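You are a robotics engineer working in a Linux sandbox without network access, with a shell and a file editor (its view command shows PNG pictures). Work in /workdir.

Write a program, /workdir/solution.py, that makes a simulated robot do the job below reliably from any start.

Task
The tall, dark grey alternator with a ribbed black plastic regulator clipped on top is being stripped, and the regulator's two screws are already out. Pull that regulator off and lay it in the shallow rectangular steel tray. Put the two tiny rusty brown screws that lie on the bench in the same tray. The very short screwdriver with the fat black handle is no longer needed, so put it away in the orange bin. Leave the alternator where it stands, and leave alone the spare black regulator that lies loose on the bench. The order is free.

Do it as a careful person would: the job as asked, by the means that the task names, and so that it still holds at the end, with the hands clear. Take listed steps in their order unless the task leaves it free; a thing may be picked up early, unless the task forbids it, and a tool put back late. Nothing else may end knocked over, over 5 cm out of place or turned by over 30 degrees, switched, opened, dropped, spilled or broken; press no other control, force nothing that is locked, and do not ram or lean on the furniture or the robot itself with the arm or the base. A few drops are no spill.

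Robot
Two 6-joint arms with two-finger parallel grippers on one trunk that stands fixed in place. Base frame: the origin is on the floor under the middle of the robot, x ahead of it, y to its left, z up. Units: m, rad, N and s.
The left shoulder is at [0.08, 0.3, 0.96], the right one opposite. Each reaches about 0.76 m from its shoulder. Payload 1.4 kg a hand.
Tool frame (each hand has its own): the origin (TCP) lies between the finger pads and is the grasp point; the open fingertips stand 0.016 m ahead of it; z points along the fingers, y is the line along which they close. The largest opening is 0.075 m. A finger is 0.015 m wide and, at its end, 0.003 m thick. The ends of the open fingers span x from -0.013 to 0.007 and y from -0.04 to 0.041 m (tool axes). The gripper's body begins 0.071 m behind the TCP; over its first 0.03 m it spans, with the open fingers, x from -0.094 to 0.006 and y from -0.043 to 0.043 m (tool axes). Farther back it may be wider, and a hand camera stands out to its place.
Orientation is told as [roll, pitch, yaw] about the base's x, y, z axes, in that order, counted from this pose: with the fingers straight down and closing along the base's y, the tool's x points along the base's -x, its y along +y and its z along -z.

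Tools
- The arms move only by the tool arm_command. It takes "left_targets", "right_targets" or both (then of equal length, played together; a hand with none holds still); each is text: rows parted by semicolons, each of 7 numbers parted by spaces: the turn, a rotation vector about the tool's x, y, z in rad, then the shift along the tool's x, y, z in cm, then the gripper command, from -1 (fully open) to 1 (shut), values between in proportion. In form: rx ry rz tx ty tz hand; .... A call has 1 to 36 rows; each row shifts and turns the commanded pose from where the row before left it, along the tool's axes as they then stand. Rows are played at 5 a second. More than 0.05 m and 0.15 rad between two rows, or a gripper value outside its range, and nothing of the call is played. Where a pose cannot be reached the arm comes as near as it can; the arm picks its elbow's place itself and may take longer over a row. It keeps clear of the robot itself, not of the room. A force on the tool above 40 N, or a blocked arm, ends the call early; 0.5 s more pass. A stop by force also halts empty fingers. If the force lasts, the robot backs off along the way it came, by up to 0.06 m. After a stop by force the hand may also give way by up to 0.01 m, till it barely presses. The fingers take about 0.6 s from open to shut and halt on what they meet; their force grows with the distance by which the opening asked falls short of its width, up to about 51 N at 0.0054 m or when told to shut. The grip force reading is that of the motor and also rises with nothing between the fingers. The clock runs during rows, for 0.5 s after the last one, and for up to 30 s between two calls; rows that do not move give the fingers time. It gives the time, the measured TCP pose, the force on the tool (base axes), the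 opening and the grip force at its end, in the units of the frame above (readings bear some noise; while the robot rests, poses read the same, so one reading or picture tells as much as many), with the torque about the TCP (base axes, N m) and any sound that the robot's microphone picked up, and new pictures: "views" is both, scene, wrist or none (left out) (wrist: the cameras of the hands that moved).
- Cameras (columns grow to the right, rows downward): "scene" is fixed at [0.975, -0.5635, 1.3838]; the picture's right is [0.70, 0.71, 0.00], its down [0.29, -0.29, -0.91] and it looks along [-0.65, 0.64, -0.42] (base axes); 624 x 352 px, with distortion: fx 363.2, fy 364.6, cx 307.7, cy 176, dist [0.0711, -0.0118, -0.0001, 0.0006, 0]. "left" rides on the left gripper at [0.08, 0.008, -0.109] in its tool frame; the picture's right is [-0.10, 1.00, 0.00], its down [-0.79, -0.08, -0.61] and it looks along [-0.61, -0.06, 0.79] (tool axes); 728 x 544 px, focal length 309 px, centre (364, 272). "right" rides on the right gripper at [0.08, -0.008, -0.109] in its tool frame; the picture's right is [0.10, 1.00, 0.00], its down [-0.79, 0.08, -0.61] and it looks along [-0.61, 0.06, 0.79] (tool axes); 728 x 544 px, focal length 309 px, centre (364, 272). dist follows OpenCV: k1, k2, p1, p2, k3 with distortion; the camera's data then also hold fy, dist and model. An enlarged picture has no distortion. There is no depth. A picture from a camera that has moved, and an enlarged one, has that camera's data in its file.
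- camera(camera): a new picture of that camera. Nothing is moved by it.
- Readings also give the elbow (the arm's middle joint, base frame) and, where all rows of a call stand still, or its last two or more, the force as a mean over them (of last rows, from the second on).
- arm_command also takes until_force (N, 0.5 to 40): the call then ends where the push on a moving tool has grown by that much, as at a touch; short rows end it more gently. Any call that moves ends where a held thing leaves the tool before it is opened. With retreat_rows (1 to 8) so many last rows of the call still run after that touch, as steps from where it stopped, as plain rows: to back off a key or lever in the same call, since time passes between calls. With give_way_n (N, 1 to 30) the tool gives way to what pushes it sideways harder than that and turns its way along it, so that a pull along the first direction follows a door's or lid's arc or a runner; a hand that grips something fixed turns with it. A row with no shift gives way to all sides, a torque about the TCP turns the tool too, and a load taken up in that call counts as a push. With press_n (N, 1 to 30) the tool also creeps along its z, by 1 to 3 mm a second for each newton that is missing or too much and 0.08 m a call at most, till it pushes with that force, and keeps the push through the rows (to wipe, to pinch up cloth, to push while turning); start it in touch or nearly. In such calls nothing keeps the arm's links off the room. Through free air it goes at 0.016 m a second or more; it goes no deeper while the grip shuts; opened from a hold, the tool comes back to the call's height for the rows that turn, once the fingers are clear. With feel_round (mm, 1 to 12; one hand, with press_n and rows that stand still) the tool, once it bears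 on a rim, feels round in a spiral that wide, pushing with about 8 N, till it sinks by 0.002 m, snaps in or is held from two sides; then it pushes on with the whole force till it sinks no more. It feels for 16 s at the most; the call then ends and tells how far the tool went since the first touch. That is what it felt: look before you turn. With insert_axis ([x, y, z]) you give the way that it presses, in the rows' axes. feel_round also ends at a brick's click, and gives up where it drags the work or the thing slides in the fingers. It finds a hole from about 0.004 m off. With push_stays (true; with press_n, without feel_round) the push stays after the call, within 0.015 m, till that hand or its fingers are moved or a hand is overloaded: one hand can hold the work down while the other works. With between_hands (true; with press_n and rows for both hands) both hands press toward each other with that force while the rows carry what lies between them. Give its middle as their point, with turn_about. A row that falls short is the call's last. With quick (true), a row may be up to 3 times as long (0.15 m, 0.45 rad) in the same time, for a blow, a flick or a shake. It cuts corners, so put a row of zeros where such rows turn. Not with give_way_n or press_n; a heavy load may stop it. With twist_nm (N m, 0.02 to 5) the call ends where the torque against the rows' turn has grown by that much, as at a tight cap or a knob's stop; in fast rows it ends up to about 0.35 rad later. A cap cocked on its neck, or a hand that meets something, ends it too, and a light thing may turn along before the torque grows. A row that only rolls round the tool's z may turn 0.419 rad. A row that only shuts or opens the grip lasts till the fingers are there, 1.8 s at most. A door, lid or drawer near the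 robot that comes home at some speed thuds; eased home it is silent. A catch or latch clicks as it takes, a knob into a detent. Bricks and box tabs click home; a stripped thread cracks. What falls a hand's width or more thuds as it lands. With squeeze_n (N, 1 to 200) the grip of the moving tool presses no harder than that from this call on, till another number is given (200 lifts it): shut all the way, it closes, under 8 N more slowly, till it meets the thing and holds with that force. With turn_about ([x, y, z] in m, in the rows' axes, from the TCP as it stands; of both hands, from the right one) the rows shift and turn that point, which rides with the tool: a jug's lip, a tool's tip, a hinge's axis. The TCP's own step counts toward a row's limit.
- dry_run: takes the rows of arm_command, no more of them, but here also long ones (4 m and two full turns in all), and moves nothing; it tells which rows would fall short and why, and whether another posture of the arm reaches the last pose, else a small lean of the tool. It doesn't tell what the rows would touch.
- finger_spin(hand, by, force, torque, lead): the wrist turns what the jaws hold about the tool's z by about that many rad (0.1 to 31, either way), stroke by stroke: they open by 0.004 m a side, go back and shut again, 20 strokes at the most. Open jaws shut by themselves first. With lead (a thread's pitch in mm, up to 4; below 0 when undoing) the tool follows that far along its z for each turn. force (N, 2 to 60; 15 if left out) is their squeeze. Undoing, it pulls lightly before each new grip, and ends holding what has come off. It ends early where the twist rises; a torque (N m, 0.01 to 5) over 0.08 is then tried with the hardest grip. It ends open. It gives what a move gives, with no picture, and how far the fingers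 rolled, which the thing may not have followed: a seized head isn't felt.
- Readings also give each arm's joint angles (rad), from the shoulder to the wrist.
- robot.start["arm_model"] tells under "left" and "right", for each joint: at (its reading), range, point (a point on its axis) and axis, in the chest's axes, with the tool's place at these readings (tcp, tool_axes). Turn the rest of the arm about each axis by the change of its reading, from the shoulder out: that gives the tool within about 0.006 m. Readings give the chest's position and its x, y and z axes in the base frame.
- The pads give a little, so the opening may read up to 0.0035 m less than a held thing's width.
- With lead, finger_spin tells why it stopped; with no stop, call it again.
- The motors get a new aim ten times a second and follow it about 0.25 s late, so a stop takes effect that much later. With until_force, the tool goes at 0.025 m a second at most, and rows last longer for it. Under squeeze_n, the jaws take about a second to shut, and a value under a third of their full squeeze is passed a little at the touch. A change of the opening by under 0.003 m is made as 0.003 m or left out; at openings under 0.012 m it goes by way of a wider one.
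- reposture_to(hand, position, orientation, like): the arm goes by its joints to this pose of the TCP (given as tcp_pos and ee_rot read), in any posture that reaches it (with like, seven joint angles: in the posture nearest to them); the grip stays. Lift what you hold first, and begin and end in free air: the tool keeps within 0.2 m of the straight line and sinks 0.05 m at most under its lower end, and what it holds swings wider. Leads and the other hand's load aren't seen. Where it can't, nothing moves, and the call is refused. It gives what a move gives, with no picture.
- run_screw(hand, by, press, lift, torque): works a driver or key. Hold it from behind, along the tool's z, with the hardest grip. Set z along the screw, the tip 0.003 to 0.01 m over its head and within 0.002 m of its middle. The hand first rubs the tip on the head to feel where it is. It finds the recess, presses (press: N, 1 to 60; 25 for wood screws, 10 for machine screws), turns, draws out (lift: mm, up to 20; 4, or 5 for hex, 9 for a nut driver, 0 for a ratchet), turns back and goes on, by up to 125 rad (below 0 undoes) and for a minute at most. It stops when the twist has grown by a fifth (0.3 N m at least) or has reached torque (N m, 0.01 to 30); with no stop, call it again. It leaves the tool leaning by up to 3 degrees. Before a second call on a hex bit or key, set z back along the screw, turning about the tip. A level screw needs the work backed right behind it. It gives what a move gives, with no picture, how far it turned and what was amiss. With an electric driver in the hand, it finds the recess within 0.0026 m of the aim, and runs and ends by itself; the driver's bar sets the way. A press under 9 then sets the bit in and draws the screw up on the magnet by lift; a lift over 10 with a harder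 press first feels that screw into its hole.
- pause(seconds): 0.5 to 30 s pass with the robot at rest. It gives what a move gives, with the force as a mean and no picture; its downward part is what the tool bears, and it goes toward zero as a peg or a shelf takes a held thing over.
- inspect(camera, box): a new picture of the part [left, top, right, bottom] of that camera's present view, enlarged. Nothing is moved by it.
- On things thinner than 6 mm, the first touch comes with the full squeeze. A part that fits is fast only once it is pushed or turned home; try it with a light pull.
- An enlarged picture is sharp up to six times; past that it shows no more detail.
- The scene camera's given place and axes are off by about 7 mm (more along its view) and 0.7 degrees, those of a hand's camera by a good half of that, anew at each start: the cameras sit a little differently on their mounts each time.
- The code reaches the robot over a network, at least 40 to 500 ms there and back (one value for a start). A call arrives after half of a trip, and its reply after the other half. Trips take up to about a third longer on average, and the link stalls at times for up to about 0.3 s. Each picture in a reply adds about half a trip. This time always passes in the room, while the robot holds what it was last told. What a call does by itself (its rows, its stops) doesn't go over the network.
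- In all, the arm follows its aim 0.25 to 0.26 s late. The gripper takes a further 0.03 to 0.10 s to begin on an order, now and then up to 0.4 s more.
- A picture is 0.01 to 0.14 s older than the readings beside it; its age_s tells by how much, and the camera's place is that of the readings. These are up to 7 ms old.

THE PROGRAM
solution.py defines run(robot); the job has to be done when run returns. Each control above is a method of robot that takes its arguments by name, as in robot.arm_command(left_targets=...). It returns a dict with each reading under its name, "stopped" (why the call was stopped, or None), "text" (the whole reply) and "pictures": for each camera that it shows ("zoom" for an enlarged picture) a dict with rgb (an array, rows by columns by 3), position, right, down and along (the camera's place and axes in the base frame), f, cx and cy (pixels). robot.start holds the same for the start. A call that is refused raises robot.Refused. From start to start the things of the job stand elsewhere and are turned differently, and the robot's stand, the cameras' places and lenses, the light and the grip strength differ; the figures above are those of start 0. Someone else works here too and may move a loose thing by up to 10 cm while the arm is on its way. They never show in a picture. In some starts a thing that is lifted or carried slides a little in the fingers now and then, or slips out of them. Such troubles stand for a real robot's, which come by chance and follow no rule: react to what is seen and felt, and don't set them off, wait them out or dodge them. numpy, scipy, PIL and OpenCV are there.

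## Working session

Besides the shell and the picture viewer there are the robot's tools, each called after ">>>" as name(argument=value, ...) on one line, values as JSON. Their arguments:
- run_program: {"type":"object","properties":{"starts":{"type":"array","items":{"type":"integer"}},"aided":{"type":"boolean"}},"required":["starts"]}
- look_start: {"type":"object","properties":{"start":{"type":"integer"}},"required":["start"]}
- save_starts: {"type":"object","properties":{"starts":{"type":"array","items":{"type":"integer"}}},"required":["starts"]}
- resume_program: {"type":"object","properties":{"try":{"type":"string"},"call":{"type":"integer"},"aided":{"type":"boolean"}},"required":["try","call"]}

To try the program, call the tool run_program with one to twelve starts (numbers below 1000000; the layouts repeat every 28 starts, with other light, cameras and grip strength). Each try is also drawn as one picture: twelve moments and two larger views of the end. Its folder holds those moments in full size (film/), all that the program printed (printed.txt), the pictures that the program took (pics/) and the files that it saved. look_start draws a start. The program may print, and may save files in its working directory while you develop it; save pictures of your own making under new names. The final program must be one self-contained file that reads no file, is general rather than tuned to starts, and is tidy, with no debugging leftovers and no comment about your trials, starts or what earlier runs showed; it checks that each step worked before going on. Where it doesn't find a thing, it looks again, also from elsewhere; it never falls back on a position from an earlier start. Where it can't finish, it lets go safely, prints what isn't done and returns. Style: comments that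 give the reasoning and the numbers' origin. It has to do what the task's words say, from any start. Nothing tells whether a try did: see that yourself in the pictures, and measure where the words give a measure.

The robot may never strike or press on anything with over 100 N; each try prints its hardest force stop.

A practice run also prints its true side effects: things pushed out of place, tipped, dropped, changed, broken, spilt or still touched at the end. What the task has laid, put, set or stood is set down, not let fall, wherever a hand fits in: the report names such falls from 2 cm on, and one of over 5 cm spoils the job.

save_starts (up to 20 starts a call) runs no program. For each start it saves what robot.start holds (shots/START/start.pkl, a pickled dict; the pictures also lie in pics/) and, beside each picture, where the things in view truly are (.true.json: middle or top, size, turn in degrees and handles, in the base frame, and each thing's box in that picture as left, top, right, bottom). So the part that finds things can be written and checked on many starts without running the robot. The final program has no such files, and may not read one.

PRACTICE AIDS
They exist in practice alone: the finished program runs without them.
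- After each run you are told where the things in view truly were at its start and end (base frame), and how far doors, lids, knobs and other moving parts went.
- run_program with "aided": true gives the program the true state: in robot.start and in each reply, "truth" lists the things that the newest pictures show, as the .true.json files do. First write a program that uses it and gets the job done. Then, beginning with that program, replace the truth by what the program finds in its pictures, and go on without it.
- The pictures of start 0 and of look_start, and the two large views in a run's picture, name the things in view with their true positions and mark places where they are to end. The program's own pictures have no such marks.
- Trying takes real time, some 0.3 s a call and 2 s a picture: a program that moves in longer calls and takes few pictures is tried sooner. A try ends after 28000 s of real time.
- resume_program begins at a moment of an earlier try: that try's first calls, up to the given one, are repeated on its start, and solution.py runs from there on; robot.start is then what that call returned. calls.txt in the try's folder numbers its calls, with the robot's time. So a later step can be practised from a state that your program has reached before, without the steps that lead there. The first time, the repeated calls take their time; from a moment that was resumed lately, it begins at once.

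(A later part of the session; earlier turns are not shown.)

```bash
cd /workdir; ls; cat build.sh; wc -l src/*
```

```text
ba.py
ba0.pkl
ba1.pkl
ba2.py
ba3.py
build.sh
dev.py
dry.py
e1.py
e2.py
ed.py
exp_drop.py
exp_probe.py
exp_res.py
exp_slip.py
exp_state.py
explore_lib.py
fing.py
fing2.py
fitsag.py
holds.py
kin.py
lg.sh
load.py
m1.py
m2.py
m3.py
m4.py
m5.py
m6.py
m7.py
m8.py
mont.py
mt.py
old
pics
plan.txt
reach.py
res.txt
runs
shots
solution.py
src
start0
sv.py
t1.py
t10.py
t11.py
t12.py
t13.py
t14.py
t15.py
t16.py
t17.py
t18.py
t19.py
t2.py
t20.py
t21.py
t22.py
t23.py
t24.py
t25.py
t26.py
t27.py
t28.py
t29.py
t3.py
t30.py
t31.py
t32.py
t33.py
t4.py
t5.py
t6.py
t7.py
t8.py
t9.py
tab.py
tcal.py
tj.py
v
#!/bin/sh
# dev build: src + dev helpers + extra files
cat src/*.py dev.py "$@" > solution.py
  163 src/a_geometry.py
   90 src/b_views.py
  195 src/c_hand.py
   98 src/d_calibration.py
   24 src/e_survey.py
   66 src/f_charts.py
  424 src/g_things.py
  183 src/h_room.py
  438 src/i_job.py
 1681 total
```

```bash
cd /workdir; cat src/a_*.py src/b_*.py src/c_*.py
```

```text
import functools
import heapq
import itertools

import cv2
import numpy as np
from scipy.optimize import least_squares
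from scipy.sparse import coo_matrix
from scipy.sparse.csgraph import connected_components
from scipy.spatial.transform import Rotation

MM = 0.001
DEG = np.pi / 180
UP = np.array([0.0, 0.0, 1.0])
FINGERS_DOWN = np.diag([-1.0, 1.0, -1.0])  # the tool's axes at roll = pitch = yaw = 0


class Trouble(Exception):
    """A step did not work; the text says what was seen or felt."""


# ---------------------------------------------------------------- geometry

def turn(vector):
    return cv2.Rodrigues(np.asarray(vector, float))[0]


def turn_vector(matrix):
    return Rotation.from_matrix(matrix).as_rotvec()


def nearest_rotation(columns):
    return Rotation.from_matrix(np.array(columns, float).T).as_matrix()


def unit(vectors):
    return vectors / (np.linalg.norm(vectors, axis=-1, keepdims=True) + 1e-12)


def distance(a, b):
    return float(np.linalg.norm(np.subtract(a, b)))


def wrap(angle, period=2 * np.pi):
    return (angle + period / 2) % period - period / 2


def posed(point, yaw=0.0, pitch=0.0, roll=0.0):
    """A pose: a thing is pitched nose up, rolled about the level line ahead, and then yawed."""
    return np.array([*point[:3], yaw, pitch, roll], float)


def tool_axes(stance):
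    """A stance is the pose of the fingertips' middle. Its angles are called heading, lean and
    tilt: the fingers lean from straight down toward the heading, and close across it."""
    return turn([0, 0, stance[3]]) @ turn([stance[5], 0, 0]) @ turn([0, -stance[4], 0]) @ FINGERS_DOWN


def raised(stance, height):
    return stance + posed(height * UP)


def backed_off(stance, way):
    return stance - posed(way * tool_axes(stance)[:, 2])


def placed(points, poses):
    """Points (n, 3) of a thing at each pose of (..., 6): gives (..., n, 3)."""
    poses = np.asarray(poses, float)[..., None, :]
    xyz = list(np.asarray(points, float).reshape(-1, 3).T)
    for angle, i, j in ((poses[..., 4], 0, 2), (poses[..., 5], 1, 2), (poses[..., 3], 0, 1)):
        if angle.any():
            c, s = np.cos(angle), np.sin(angle)
            xyz[i], xyz[j] = c * xyz[i] - s * xyz[j], s * xyz[i] + c * xyz[j]
    return np.stack(np.broadcast_arrays(*xyz), -1) + poses[..., :3]


def turned(points, poses):
    return placed(points, np.multiply(poses, (0, 0, 0, 1, 1, 1)))


def in_frame(points, pose):
    """The reverse of placed, for one level pose."""
    return (np.asarray(points) - pose[:3]) @ turn([0, 0, pose[3]])


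def moved_along(pose, before, now):
    """The pose or stance that is to a thing's new pose what this one was to its old pose."""
    point = now[:3] + turn([0, 0, now[3]]) @ in_frame(pose[:3], before)
    return posed(point, pose[3] + now[3] - before[3], *pose[4:])


def grid(*axes):
    return np.array(list(itertools.product(*axes)), float)


def wedge(first, last):
    """Corners of a block between two level rectangles, each (x from, to, y from, to, z)."""
    return np.array([grid(end[:2], end[2:4], end[4:]) for end in (first, last)]).reshape(8, 3)


def filled(corners, spacing):
    """Points all over a wedge's faces."""
    block = corners.reshape(2, 2, 2, 3)
    lengths = [np.linalg.norm(np.diff(block, axis=i), axis=-1).max() for i in range(3)]
    shares = grid(*[np.linspace(0, 1, 2 + int(length / spacing)) for length in lengths])
    u, v, w = (np.c_[1 - s, s] for s in shares[(shares % 1 == 0).any(1)].T)
    return np.einsum("ni,nj,nk,ijkc->nc", u, v, w, block)


def climb(score, start, steps, rounds=4):
    """Pattern search for the top of score, which rates many candidates at once."""
    best = np.array(start, float)
    moves = np.unique(grid(*[(-s, 0, s) for s in steps]), axis=0)
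    moves = moves[np.count_nonzero(moves, axis=1) <= 2]
    for _ in range(rounds):
        for _ in range(6):
            rating = score(best + moves)
            move = moves[rating.argmax()]
            best = best + move
            if not move.any():
                break
        moves = moves / 2
    return best, float(rating.max())


class Kinematics:
    """An arm's joint chain as robot.start describes it."""

    def __init__(self, model, chest):
        self.joints = [i for i, (low, high) in enumerate(model["range"]) if high > low]
        self.home = np.array(model["at"])[self.joints]
        self.limits = np.array(model["range"])[self.joints]
        self.points = np.array(model["point"])[self.joints] + chest
        self.axes = unit(np.array(model["axis"])[self.joints])
        self.tcp = np.array(model["tcp"]) + chest
        self.tool = nearest_rotation(model["tool_axes"])
        self.shoulder = self.points[0]

    def forward(self, angles):
        """The TCP, the tool's axes, and a point and the axis of each joint."""
        axes, shift, pivots, spins = np.eye(3), np.zeros(3), [], []
        for point, axis, change in zip(self.points, self.axes, angles - self.home):
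            pivots.append(axes @ point + shift)
            spins.append(axes @ axis)
            axes = axes @ turn(axis * change)
            shift = pivots[-1] - axes @ point
        return axes @ self.tcp + shift, axes @ self.tool, np.array(pivots), np.array(spins)

    def inverse(self, position, axes, angles, zeros=0):
        """Joint angles for a pose by damped Newton steps, or None if it is out of reach."""
        lever = 0.2  # about the hand's length: weighs radians against metres
        for _ in range(30):
            tcp, tool, pivots, spins = self.forward(angles)
            miss = np.r_[position - tcp, lever * turn_vector(axes @ tool.T)]
            if np.linalg.norm(miss) < 0.1 * MM:
                return angles
            jacobian = np.c_[np.cross(spins, tcp - pivots), lever * spins].T
            step = jacobian.T @ np.linalg.solve(jacobian @ jacobian.T + 2e-5 * np.eye(6), miss)
            step *= min(1, 0.4 / np.abs(step).max())
            angles = np.clip(angles + step - zeros, *(self.limits + [0.03, -0.03]).T) + zeros
        return None


# ---------------------------------------------------------------- pictures

def edge_field(grey, blur):
    """Edge direction as a doubled-angle vector of length 0..1, so light-to-dark and dark-to-light
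    count alike and clutter averages to zero. On the logarithm, black parts show their edges too."""
    smooth = cv2.GaussianBlur(np.log(grey + 25), (0, 0), blur)
    gx, gy = (cv2.Sobel(smooth, cv2.CV_32F, *d) * blur / 8 for d in ((1, 0), (0, 1)))
    size = np.hypot(gx, gy) + 1e-6
    weight = 1 / (size * (size + 0.06))  # half weight at a step of about 15 %
    return np.dstack([(gx * gx - gy * gy) * weight, 2 * gx * gy * weight])


def lightness(colours):
    """On the logarithm. The bin's shaded inside is not pale, but it is orange, which counts too."""
    red, green, blue = np.moveaxis(colours, -1, 0)
    return np.log(colours.mean(-1) + 1.5 * np.clip(red - blue, 0, 3 * np.abs(green - blue)) + 25)


def sample(image, pixels):
    flat = pixels.reshape(-1, 1, 2).astype(np.float32)
    parts = [cv2.remap(image, flat[i:i + 30000], None, cv2.INTER_LINEAR)  # remap's size limit
             for i in range(0, len(flat), 30000)]
    return np.concatenate(parts).reshape(pixels.shape[:-1] + image.shape[2:])


class View:
    """A hand camera's picture and where it was taken from."""

    def __init__(self, picture, axes, place, balance=1.0):
        self.rgb = np.clip(picture["rgb"][..., :3] * balance + 0.5, 0, 255).astype(np.uint8)
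        self.grey = self.rgb.mean(2, dtype=np.float32)
        self.axes, self.place, self.focal = axes, place, picture["f"]
        self.centre = np.array([picture["cx"], picture["cy"]]) - 0.5  # pixel i spans i..i+1
        self.clear = np.ones(self.grey.shape, np.float32)
        self.fields = {}

    def covered(self, points, margin):
        """1 where a convex block in front of the camera shows; margin: 1 widens, 0 narrows it."""
        outline = cv2.convexHull(np.clip(self.pixels(points), -9999, 9999).astype(np.int32))
        mask = cv2.fillConvexPoly(np.zeros_like(self.clear), outline, 1)
        return cv2.polylines(mask, [outline], True, margin, 9)

    def light(self):
        return lightness(self.rgb.astype(np.float32))

    def pixels(self, points):
        local = np.tensordot(points - self.place, self.axes, 1)
        return local[..., :2] / np.maximum(local[..., 2:], 0.01) * self.focal + self.centre

    def rays(self, pixels):
        flat = (np.asarray(pixels, float) - self.centre) / self.focal
        return unit(np.concatenate([flat, np.ones_like(flat[..., :1])], -1) @ self.axes.T)

    def sees(self, points):
        return sample(self.clear, self.pixels(points))

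    def field(self, blur):
        if blur not in self.fields:
            self.fields[blur] = edge_field(self.grey, blur) * self.clear[..., None]
        return self.fields[blur]

    def edge_match(self, points, tangents, blur):
        """For each model point: 1 on a strong edge that runs its way, -1 on one across it."""
        pixels = self.pixels(points)
        du, dv = np.moveaxis(unit(self.pixels(points + 0.1 * MM * tangents) - pixels), -1, 0)
        field = sample(self.field(blur), pixels)
        return field[..., 0] * (dv * dv - du * du) - field[..., 1] * 2 * du * dv


class Outline:
    """Edges of a model as evenly spaced points with their directions."""

    def __init__(self, lines, spacing):
        points, tangents = [], []
        for line in map(np.array, lines):
            for a, b in zip(line[:-1], line[1:]):
                count = max(1, round(distance(a, b) / spacing))
                points += [a + (b - a) * (i + 0.5) / count for i in range(count)]
                tangents += [unit(b - a)] * count
        self.points, self.tangents = np.array(points), np.array(tangents)

    def match(self, views, poses, blur):
        """Mean edge match of the model at each pose, over the points that the views see."""
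        points, tangents = placed(self.points, poses), turned(self.tangents, poses)
        total = sum(v.edge_match(points, tangents, blur).sum(-1) for v in views)
        seen = sum(v.sees(points).sum(-1) for v in views)
        return total / np.maximum(seen, 0.7 * len(self.points))


# ---------------------------------------------------------------- hands

# What the motors cannot read, as hand pictures showed it: the links sag by so many rad per metre
# of the hand's lever, and trail the motors by a little play.
SAG = np.array([0, 0.029, 0.004, 0.047, 0.013, 0.021])
PLAY = np.array([0.14, 0.04, 0.02, 0, 0.09, 0.04]) * DEG
WIDEST = 0.075
# The fingertips' middle, and the edges of an open finger that its camera sees (tool axes).
TIP = np.array([0.002, 0, 0.016])
CAMERA = np.array([0.08, 0, -0.109]) - TIP
FINGER_EDGES = [
    [(7, 38.2, 14.7), (7, 39.3, 14.7), (7, 41.4, 5), (7, 43.4, -8), (7, 47.5, -20),
     (7, 54.1, -35), (7, 60.2, -50)],
    [(-3, 37.5, 16), (-8, 36.9, 8), (-12.9, 36.5, 0), (-20.4, 36.3, -12), (-28.4, 36.4, -25)]]


def gripper_blocks(opening):
    """In tool axes: the fingers, which thicken ever faster, and the body behind them, as the task
    and the pictures give them."""
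    half = opening / 2 / MM
    sections = [(back, 7, half, half + thick, z)
                for back, thick, z in ((-3, 3, 16), (-33, 11, -20), (-63, 27, -56))]
    fingers = [wedge(*pair) * [1, side, 1] for pair in zip(sections, sections[1:]) for side in (1, -1)]
    wide = max(43, half + 29)
    body = wedge((-80, 7, -wide, wide, -56), (-94, 7, -wide, wide, -71))
    case = wedge((-94, 7, -wide, wide, -71), (-94, 7, -wide, wide, -105))
    return [part * MM for part in (*fingers, body, case)]


def gripper_points(opening):
    """The whole hand from its fingertips, with the wrist and the camera on its stalk."""
    blocks = gripper_blocks(opening) + [
        wedge((-80, 15, -45, 45, -105), (-60, 30, -45, 45, -200)) * MM,
        wedge((7, 92, -22, 22, -98), (7, 102, -22, 22, -135)) * MM]
    return np.concatenate([filled(part, 0.007 if part[:, 2].max() > -0.05 else 0.015)
                           for part in blocks]) - TIP


class Reading:
    """One arm's readings at one moment."""

    def __init__(self, reply, side, chain, before=None):
        self.position = np.array(reply[side + "_tcp_pos"], float)
        self.axes = Rotation.from_euler("xyz", reply[side + "_ee_rot"]).as_matrix() @ FINGERS_DOWN
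        self.opening = reply[side + "_opening"]
        self.force = np.array(reply[side + "_ft_force"], float)
        # The pose reads steadier than the joints do, so the angles are refined from it.
        told = np.array(reply[side + "_joint angles"], float)[chain.joints]
        refined = chain.inverse(self.position, self.axes, told)
        self.angles = told if refined is None else refined
        self.slack = np.zeros(6) if before is None else np.clip(
            before.slack - (self.angles - before.angles), -PLAY, PLAY)


class Hand:
    """An arm with its gripper and camera. Poses are true ones, as far as it is calibrated."""

    def __init__(self, robot, side):
        self.robot, self.side = robot, side
        self.chain = Kinematics(robot.start["arm_model"][side], robot.start["chest position"])
        self.errors = np.zeros(12)  # joint zeros, the arm's foot, the camera's turn on its mount
        self.mount_shift = np.zeros(3)
        self.balance = np.ones(3)  # takes the camera's colour cast out
        self.reading = Reading(robot.start, side, self.chain)
        self.aim = self.reading.position, self.reading.axes
        self.grip = 1 - 2 * min(self.reading.opening / WIDEST, 1)
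        self.home = self.load = None

    def bend(self, angles):
        tcp, _, pivots, spins = self.chain.forward(angles)
        weight_at = (tcp + 2 * pivots[4]) / 3
        return self.errors[:6] + SAG * (np.cross(weight_at - pivots, -UP) * spins).sum(1)

    def true_pose(self, reading):
        read = self.chain.forward(reading.angles)
        true = self.chain.forward(reading.angles + self.bend(reading.angles) + reading.slack)
        return (reading.position + true[0] - read[0] + self.errors[6:9],
                true[1] @ read[1].T @ reading.axes)

    @property
    def stance(self):
        position, axes = self.true_pose(self.reading)
        heading, tilt, nod = Rotation.from_matrix(axes @ FINGERS_DOWN).as_euler("ZXY")
        return posed(position + axes @ TIP, heading, -nod, tilt)

    def camera_pose(self, picture, reading):
        """The mount's turn is taken about the fingertips, since the camera sees where they are."""
        position, axes = self.true_pose(reading)
        given_axes, given_place = self.given_mount(picture, reading)
        twist = turn(self.errors[9:])
        place = TIP + twist @ (given_place + self.mount_shift - TIP)
        return axes @ twist @ given_axes, position + axes @ place

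    @staticmethod
    def given_mount(picture, reading):
        axes = nearest_rotation([picture["right"], picture["down"], picture["along"]])
        return reading.axes.T @ axes, reading.axes.T @ (picture["position"] - reading.position)

    def view(self, picture, reading):
        view = View(picture, *self.camera_pose(picture, reading), self.balance)
        position, axes = self.true_pose(reading)
        for corners in gripper_blocks(reading.opening):
            view.clear *= 1 - view.covered(position + corners @ axes.T, 1)
        return view

    def find_fingers(self, shots):
        """Shift the camera on its mount till the open fingers' model lies on their edges, which
        are the only ones to stay put from picture to picture."""
        lines = [np.array(line) * MM * [1, side, 1] for line in FINGER_EDGES for side in (1, -1)]
        fingers = Outline(lines, 1.5 * MM)
        views = [View(picture, *self.given_mount(picture, reading)) for picture, reading in shots]
        span = np.arange(-12, 12.1, 1.5) * MM  # three times the stated error of the mount
        trials = grid(span, span, span, [0], [0], [0])
        best = trials[fingers.match(views[:3], trials, 2).argmax()]
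        best, rating = climb(lambda p: fingers.match(views, p, 1), best, posed([0.8 * MM] * 3))
        self.mount_shift = -best[:3]
        return rating

    def motor_pose(self, stance):
        """The pose as the motors would read it with the hand truly in this stance, if in reach."""
        axes = tool_axes(stance)
        angles = self.chain.inverse(stance[:3] - axes @ TIP - self.errors[6:9], axes,
                                    self.reading.angles, self.errors[:6])
        return None if angles is None else self.chain.forward(angles - self.bend(angles))[:2]

    def reaches(self, stance):
        """With room to spare, as the arm gives up a little before it is fully stretched."""
        outward = unit(backed_off(stance, 0.2)[:3] - self.chain.shoulder)
        return self.motor_pose(stance + posed(0.015 * outward)) is not None

    def send(self, position, axes, speed, rest=0, **options):
        """Play straight rows from the commanded pose to this one; returns the reply."""
        (start, now), rows = self.aim, []
        spin = turn_vector(now.T @ axes)
        count = int(np.ceil(max(distance(position, start) / (0.2 * speed),
                                np.linalg.norm(spin) / 0.1, 1)))
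        count = min(count, 36 - rest)
        for _ in range(count):
            rows.append([*spin / count, *100 * now.T @ (position - start) / count, self.grip])
            now = now @ turn(spin / count)
        rows += [[0] * 6 + [self.grip]] * rest
        text = "; ".join(" ".join(f"{value:.5f}" for value in row) for row in rows)
        reply = self.robot.arm_command(**{self.side + "_targets": text, "views": "none", **options})
        self.reading = Reading(reply, self.side, self.chain, self.reading)
        log("STOPPED", reply["stopped"], reply["clock"]) if reply["stopped"] else None
        log("TEXT", [l for l in reply["text"].split("\n") if "reach" in l or "commanded" in l]) if "reach" in reply["text"] or "commanded" in reply["text"] else None
        # Rows go on from the commanded pose, so it is tracked as the reply tells it.
        if "on the row's line" in reply["text"]:
            along = unit(position - start)
            position = start + (self.reading.position - start) @ along * along
        elif reply["stopped"] or "out of reach" in reply["text"]:
            position, axes = self.reading.position, self.reading.axes
        self.aim = position, axes
        return reply

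    def move(self, stance, speed=0.12, **options):
        target = self.motor_pose(stance)
        if target is None:
            raise Trouble(f"the {self.side} arm does not reach {np.round(stance[:3], 3)}")
        return self.send(*target, speed, **options)

    def creep(self, stance, tolerance=MM):
        """Friction leaves the arm up to 5 mm off: command it further by what is missing. The arm
        is as stiff as 1 N a mm, so with the command 9 mm ahead at most, it meets things gently."""
        still = 0
        for _ in range(7 + int(distance(stance[:3], self.stance[:3]) / 0.005)):
            before = self.stance[:3]
            miss = stance[:3] - before
            log('   creep', miss * 1e3, (self.aim[0] - self.reading.position) * 1e3, self.reading.force)
            if np.abs(miss).max() < tolerance or still == 2:
                break
            lead = np.clip(self.aim[0] + 0.9 * miss - self.reading.position, -0.009, 0.009)
            self.send(self.reading.position + lead, self.aim[1], 0.025)
            still = still + 1 if distance(before, self.stance[:3]) < 0.3 * MM else 0
        return stance[:3] - self.stance[:3]

    def set_opening(self, opening, **options):
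        self.grip = 1 - 2 * opening / WIDEST
        self.send(*self.aim, 0.02, rest=3, **options)

    def look(self):
        picture = self.robot.camera(camera=self.side)["pictures"][self.side]
        return self.view(picture, self.reading)

    def zoom(self, view, point, radius):
        """An enlarged picture of what lies round a point that the last view shows."""
        middle = view.pixels(np.asarray(point, float))
        size = np.array(view.grey.shape[::-1])
        half = np.clip(view.focal * radius / distance(point, view.place), 50, 250) * size / size[1]
        middle = np.clip(middle, half, size - half)
        box = [int(edge) for edge in np.r_[middle - half, middle + half]]
        picture = self.robot.inspect(camera=self.side, box=box)["pictures"]["zoom"]
        return self.view(picture, self.reading)
```

```bash
cd /workdir; cat src/d_*.py src/e_*.py src/f_*.py
```

```text
# ---------------------------------------------------------------- calibration

def features(view):
    """Camera rays to a picture's distinctive spots, and how each spot looks."""
    mask = cv2.erode(view.clear.astype(np.uint8), np.ones((15, 15), np.uint8))
    sift = cv2.SIFT_create(2500, contrastThreshold=0.02)
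    keys, looks = sift.detectAndCompute(view.grey.astype(np.uint8), mask)
    pixels = np.array([key.pt for key in keys]) - 0.25  # SIFT's doubled picture shifts them
    return view.rays(pixels) @ view.axes, np.sqrt(looks / looks.sum(1, keepdims=True))


def shared_spots(first, second, focal):
    """Index pairs of the spots that look alike in two pictures and fit one camera motion."""
    likeness = first[1] @ second[1].T
    rows = np.arange(len(likeness))
    two = np.argpartition(-likeness, 1, axis=1)[:, :2]
    gaps = np.sqrt(np.maximum(2 - 2 * likeness[rows[:, None], two], 0))
    sure = (gaps[:, 0] < 0.75 * gaps[:, 1]) & (likeness.argmax(0)[two[:, 0]] == rows)
    pairs = np.c_[rows, two[:, 0]][sure]
    if len(pairs) >= 20:
        a, b = first[0][pairs[:, 0]], second[0][pairs[:, 1]]
        _, fits = cv2.findEssentialMat(a[:, :2] / a[:, 2:], b[:, :2] / b[:, 2:], np.eye(3),
                                       cv2.RANSAC, 0.999, 1 / focal)
        if fits is not None and fits.sum() >= 16:
            return pairs[fits.ravel() > 0]
    return pairs[:0]


def sightings(views):
    """Every sighting of a spot that several pictures show: picture, camera ray, spot's number."""
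    spots = [features(view) for view in views]
    counts = [len(rays) for rays, _ in spots]
    first = np.r_[0, np.cumsum(counts)]
    links = np.concatenate([shared_spots(spots[i], spots[j], views[i].focal) + first[[i, j]]
                            for i, j in itertools.combinations(range(len(views)), 2)
                            if distance(views[i].place, views[j].place) < 0.35])
    graph = coo_matrix((np.ones(len(links)), links.T), shape=(first[-1],) * 2)
    spot = connected_components(graph, directed=False)[1]
    return np.repeat(np.arange(len(views)), counts), np.concatenate([s[0] for s in spots]), spot


def meeting_points(places, rays, spot):
    """For each spot, the point nearest to all its rays."""
    across = np.eye(3) - rays[:, :, None] * rays[:, None, :]
    terms = np.concatenate([across, across @ places[:, :, None]], 2).reshape(-1, 12)
    sums = np.stack([np.bincount(spot, term) for term in terms.T], 1).reshape(-1, 3, 4)
    return np.linalg.solve(sums[..., :3] + 1e-9 * np.eye(3), sums[..., 3:])[..., 0]


def on_bench(points, band):
    """The bench is the height at which most stains and other spots within reach lie."""
    near = (np.linalg.norm(points[:, :2], axis=1) < 0.85) & (np.abs(points[:, 2] - 0.8) < 0.25)
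    heights = points[near, 2]
    crowd = (np.abs(heights[:, None] - heights) < band).sum(1)
    return near & (np.abs(points[:, 2] - heights[crowd.argmax()]) < 1.5 * band)


def calibrate(hands, shots):
    """Find both arms' errors from pictures of the bench, and return the spots that lie on it.

    The readings are degrees off, but in a way that a few constants explain. These are chosen so
    that all rays to a spot meet. shots: (hand, picture, reading)."""
    views = [hand.view(picture, reading) for hand, picture, reading in shots]
    all_shot, all_rays, all_spot = sightings(views)
    # The errors' usual sizes; the wrist's pitch carries most of the stated 2 to 6 degrees.
    usual = np.tile(np.r_[np.array([1, 1, 1, 4, 1, 1]) * DEG, [0.015] * 3, [0.3 * DEG] * 3], 2)

    def reconstruct(errors, chosen):
        for hand, part in zip(hands, np.split(errors * usual, 2)):
            hand.errors = part
        axes, places = map(np.array, zip(*[h.camera_pose(p, r) for h, p, r in shots]))
        shot, spot = all_shot[chosen], np.unique(all_spot[chosen], return_inverse=True)[1]
        rays = (axes[shot] @ all_rays[chosen][:, :, None])[..., 0]
        points = meeting_points(places[shot], rays, spot)
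        return points, (unit(points[spot] - places[shot]) - rays) * views[0].focal, rays, spot

    def residuals(errors, chosen, tolerance):
        misfit = reconstruct(errors, chosen)[1].ravel() / tolerance
        # Pictures cannot tell where both arms stand as a whole; on the whole the TCPs read true.
        drift = np.mean([hand.true_pose(r)[0] - r.position for hand, _, r in shots], 0)
        return np.r_[np.sign(misfit) * np.sqrt(np.log1p(misfit ** 2)), 5 * errors, drift / MM]

    errors, several = np.zeros(24), np.flatnonzero(np.bincount(all_spot)[all_spot] > 1)
    for tolerance in (8, 2, 0.7, 0.7):  # pixels; wrong matches count ever less
        points, misses, rays, spot = reconstruct(errors, several)
        mean_ray = np.stack([np.bincount(spot, r) / np.bincount(spot) for r in rays.T], 1)
        wide = np.linalg.norm(mean_ray, axis=1) < np.cos(3.5 * DEG)  # else its depth is vague
        wrong = np.bincount(spot, np.linalg.norm(misses, axis=1) > 4 * tolerance) > 0
        good = wide & ~wrong
        if good.sum() < 150:
            raise Trouble("the hand cameras' pictures have too little in common to calibrate on")
        chosen = several[good[spot]]
        errors = least_squares(residuals, errors, args=(chosen, tolerance), max_nfev=6).x
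    points, misses, _, _ = reconstruct(errors, chosen)
    log('calibrated', len(points), '%.2f' % np.median(np.linalg.norm(misses, axis=1)))
    return points[on_bench(points, MM)]


# ---------------------------------------------------------------- survey

# Poses of the right hand as its motors read them (x, y, height over the shoulder, heading, lean)
# from which its camera covers the bench within reach; the left one's are mirrored. They differ in
# every joint, which the calibration needs, and stay above the alternator's top.
SURVEY = [(0.35, -0.30, 0.11, 0, 22), (0.44, -0.22, 0.11, -10, 32), (0.35, -0.17, 0.10, 15, 18),
          (0.46, -0.10, 0.11, 20, 36), (0.35, -0.08, 0.10, 50, 22), (0.41, -0.02, 0.11, 20, 36),
          (0.30, 0.00, 0.10, 30, 24)]


def survey(hand):
    """Pictures from all survey poses; the hand ends where it began them."""
    mirror = 1 if hand.side == "right" else -1
    shots = []
    for x, y, rise, heading, lean in SURVEY + SURVEY[:1]:
        tips = np.array([x, y * mirror, hand.chain.points[1, 2] + rise])
        axes = tool_axes(posed(tips, heading * mirror * DEG, lean * DEG))
        last = len(shots) == len(SURVEY)
        reply = hand.send(tips - axes @ TIP, axes, 0.12, rest=1, views="none" if last else "wrist")
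        if not last:
            shots.append((reply["pictures"][hand.side], hand.reading))
    return shots



# ---------------------------------------------------------------- charts

class Chart:
    """A level rectangle of the room as a picture: rows go along x, columns along y."""

    def __init__(self, low, high, step):
        self.step = step
        self.xy = np.stack(np.meshgrid(np.arange(low[0], high[0], step),
                                       np.arange(low[1], high[1], step), indexing="ij"), -1)

    def level(self, z):
        return np.dstack([self.xy, np.full(self.xy.shape[:2], z)])

    def colours(self, views, z):
        """What each view shows of this level, and where it shows it: what lies at this very height
        comes out at the same place in all of them."""
        points, colours, seen = self.level(z), [], []
        for view in views:
            offsets = points - view.place
            near = (offsets @ view.axes[:, 2] > 0.03) & (np.linalg.norm(offsets, axis=-1) < 0.46)
            blur = max(0.3, 0.4 * self.step * view.focal / 0.25)  # against aliasing
            colours.append(sample(cv2.GaussianBlur(view.rgb, (0, 0), blur), view.pixels(points)))
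            seen.append((view.sees(points) > 0.5) & near)
        return np.array(colours, np.float32), np.array(seen)

    def lightest(self, views, room, height):
        """A place is empty if some view sees through it to something light. Of many views the
        second lightest is taken, as one may have something light in its way."""
        colours, seen = self.colours(views, room.bench + height)
        seen &= [~room.walled_off(view.place, self.level(room.bench + height)) for view in views]
        light = np.sort(lightness(colours) * seen, axis=0)[::-1]
        light = np.where(seen.sum(0) > 3, light[1 % len(views)], light[0])
        return np.where(seen.any(0), light, lightness(np.full(3, 100)))  # unseen: neither

    def edges(self, views, z):
        """The views' mean edge field at this level; edges at other heights wash out."""
        colours, seen = self.colours(views, z)
        seen = np.array([cv2.erode(s.astype(np.float32), np.ones((5, 5))) for s in seen])[..., None]
        fields = np.array([edge_field(colour.mean(2), 0.7) for colour in colours])
        return cv2.GaussianBlur((fields * seen).sum(0) / (seen.sum(0) + 0.5), (0, 0), 0.7)

    def correlate(self, image, points, weights):
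        """The weighted sum of the image over a pattern of points, laid at every place."""
        cells = np.round(points[:, :2] / self.step).astype(int)
        reach = np.abs(cells).max()
        kernel = np.zeros((2 * reach + 1,) * 2, np.float32)
        np.add.at(kernel, tuple(cells.T + reach), weights)
        return cv2.filter2D(np.ascontiguousarray(image, np.float32), -1, kernel,
                            borderType=cv2.BORDER_CONSTANT)

    def peaks(self, rating, count, apart):
        """Row and column of the highest places that are the best within this distance."""
        window = np.ones((2 * round(apart / self.step) + 1,) * 2)
        cells = np.argwhere((rating == cv2.dilate(rating, window)) & (rating > 0))
        return cells[np.argsort(-rating[tuple(cells.T)])[:count]]

    def best_poses(self, rate, poses, count):
        """The best few of these poses, shifted to any place; rate(pose) rates all its shifts."""
        rating, best = np.zeros(self.xy.shape[:2]), np.zeros(self.xy.shape[:2], int)
        for index, pose in enumerate(poses):
            new = rate(pose)
            best[new > rating] = index
            rating = np.maximum(rating, new)
        return [np.r_[self.xy[i, j], poses[best[i, j]][2:]] for i, j in self.peaks(rating, count, 0.01)]
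```

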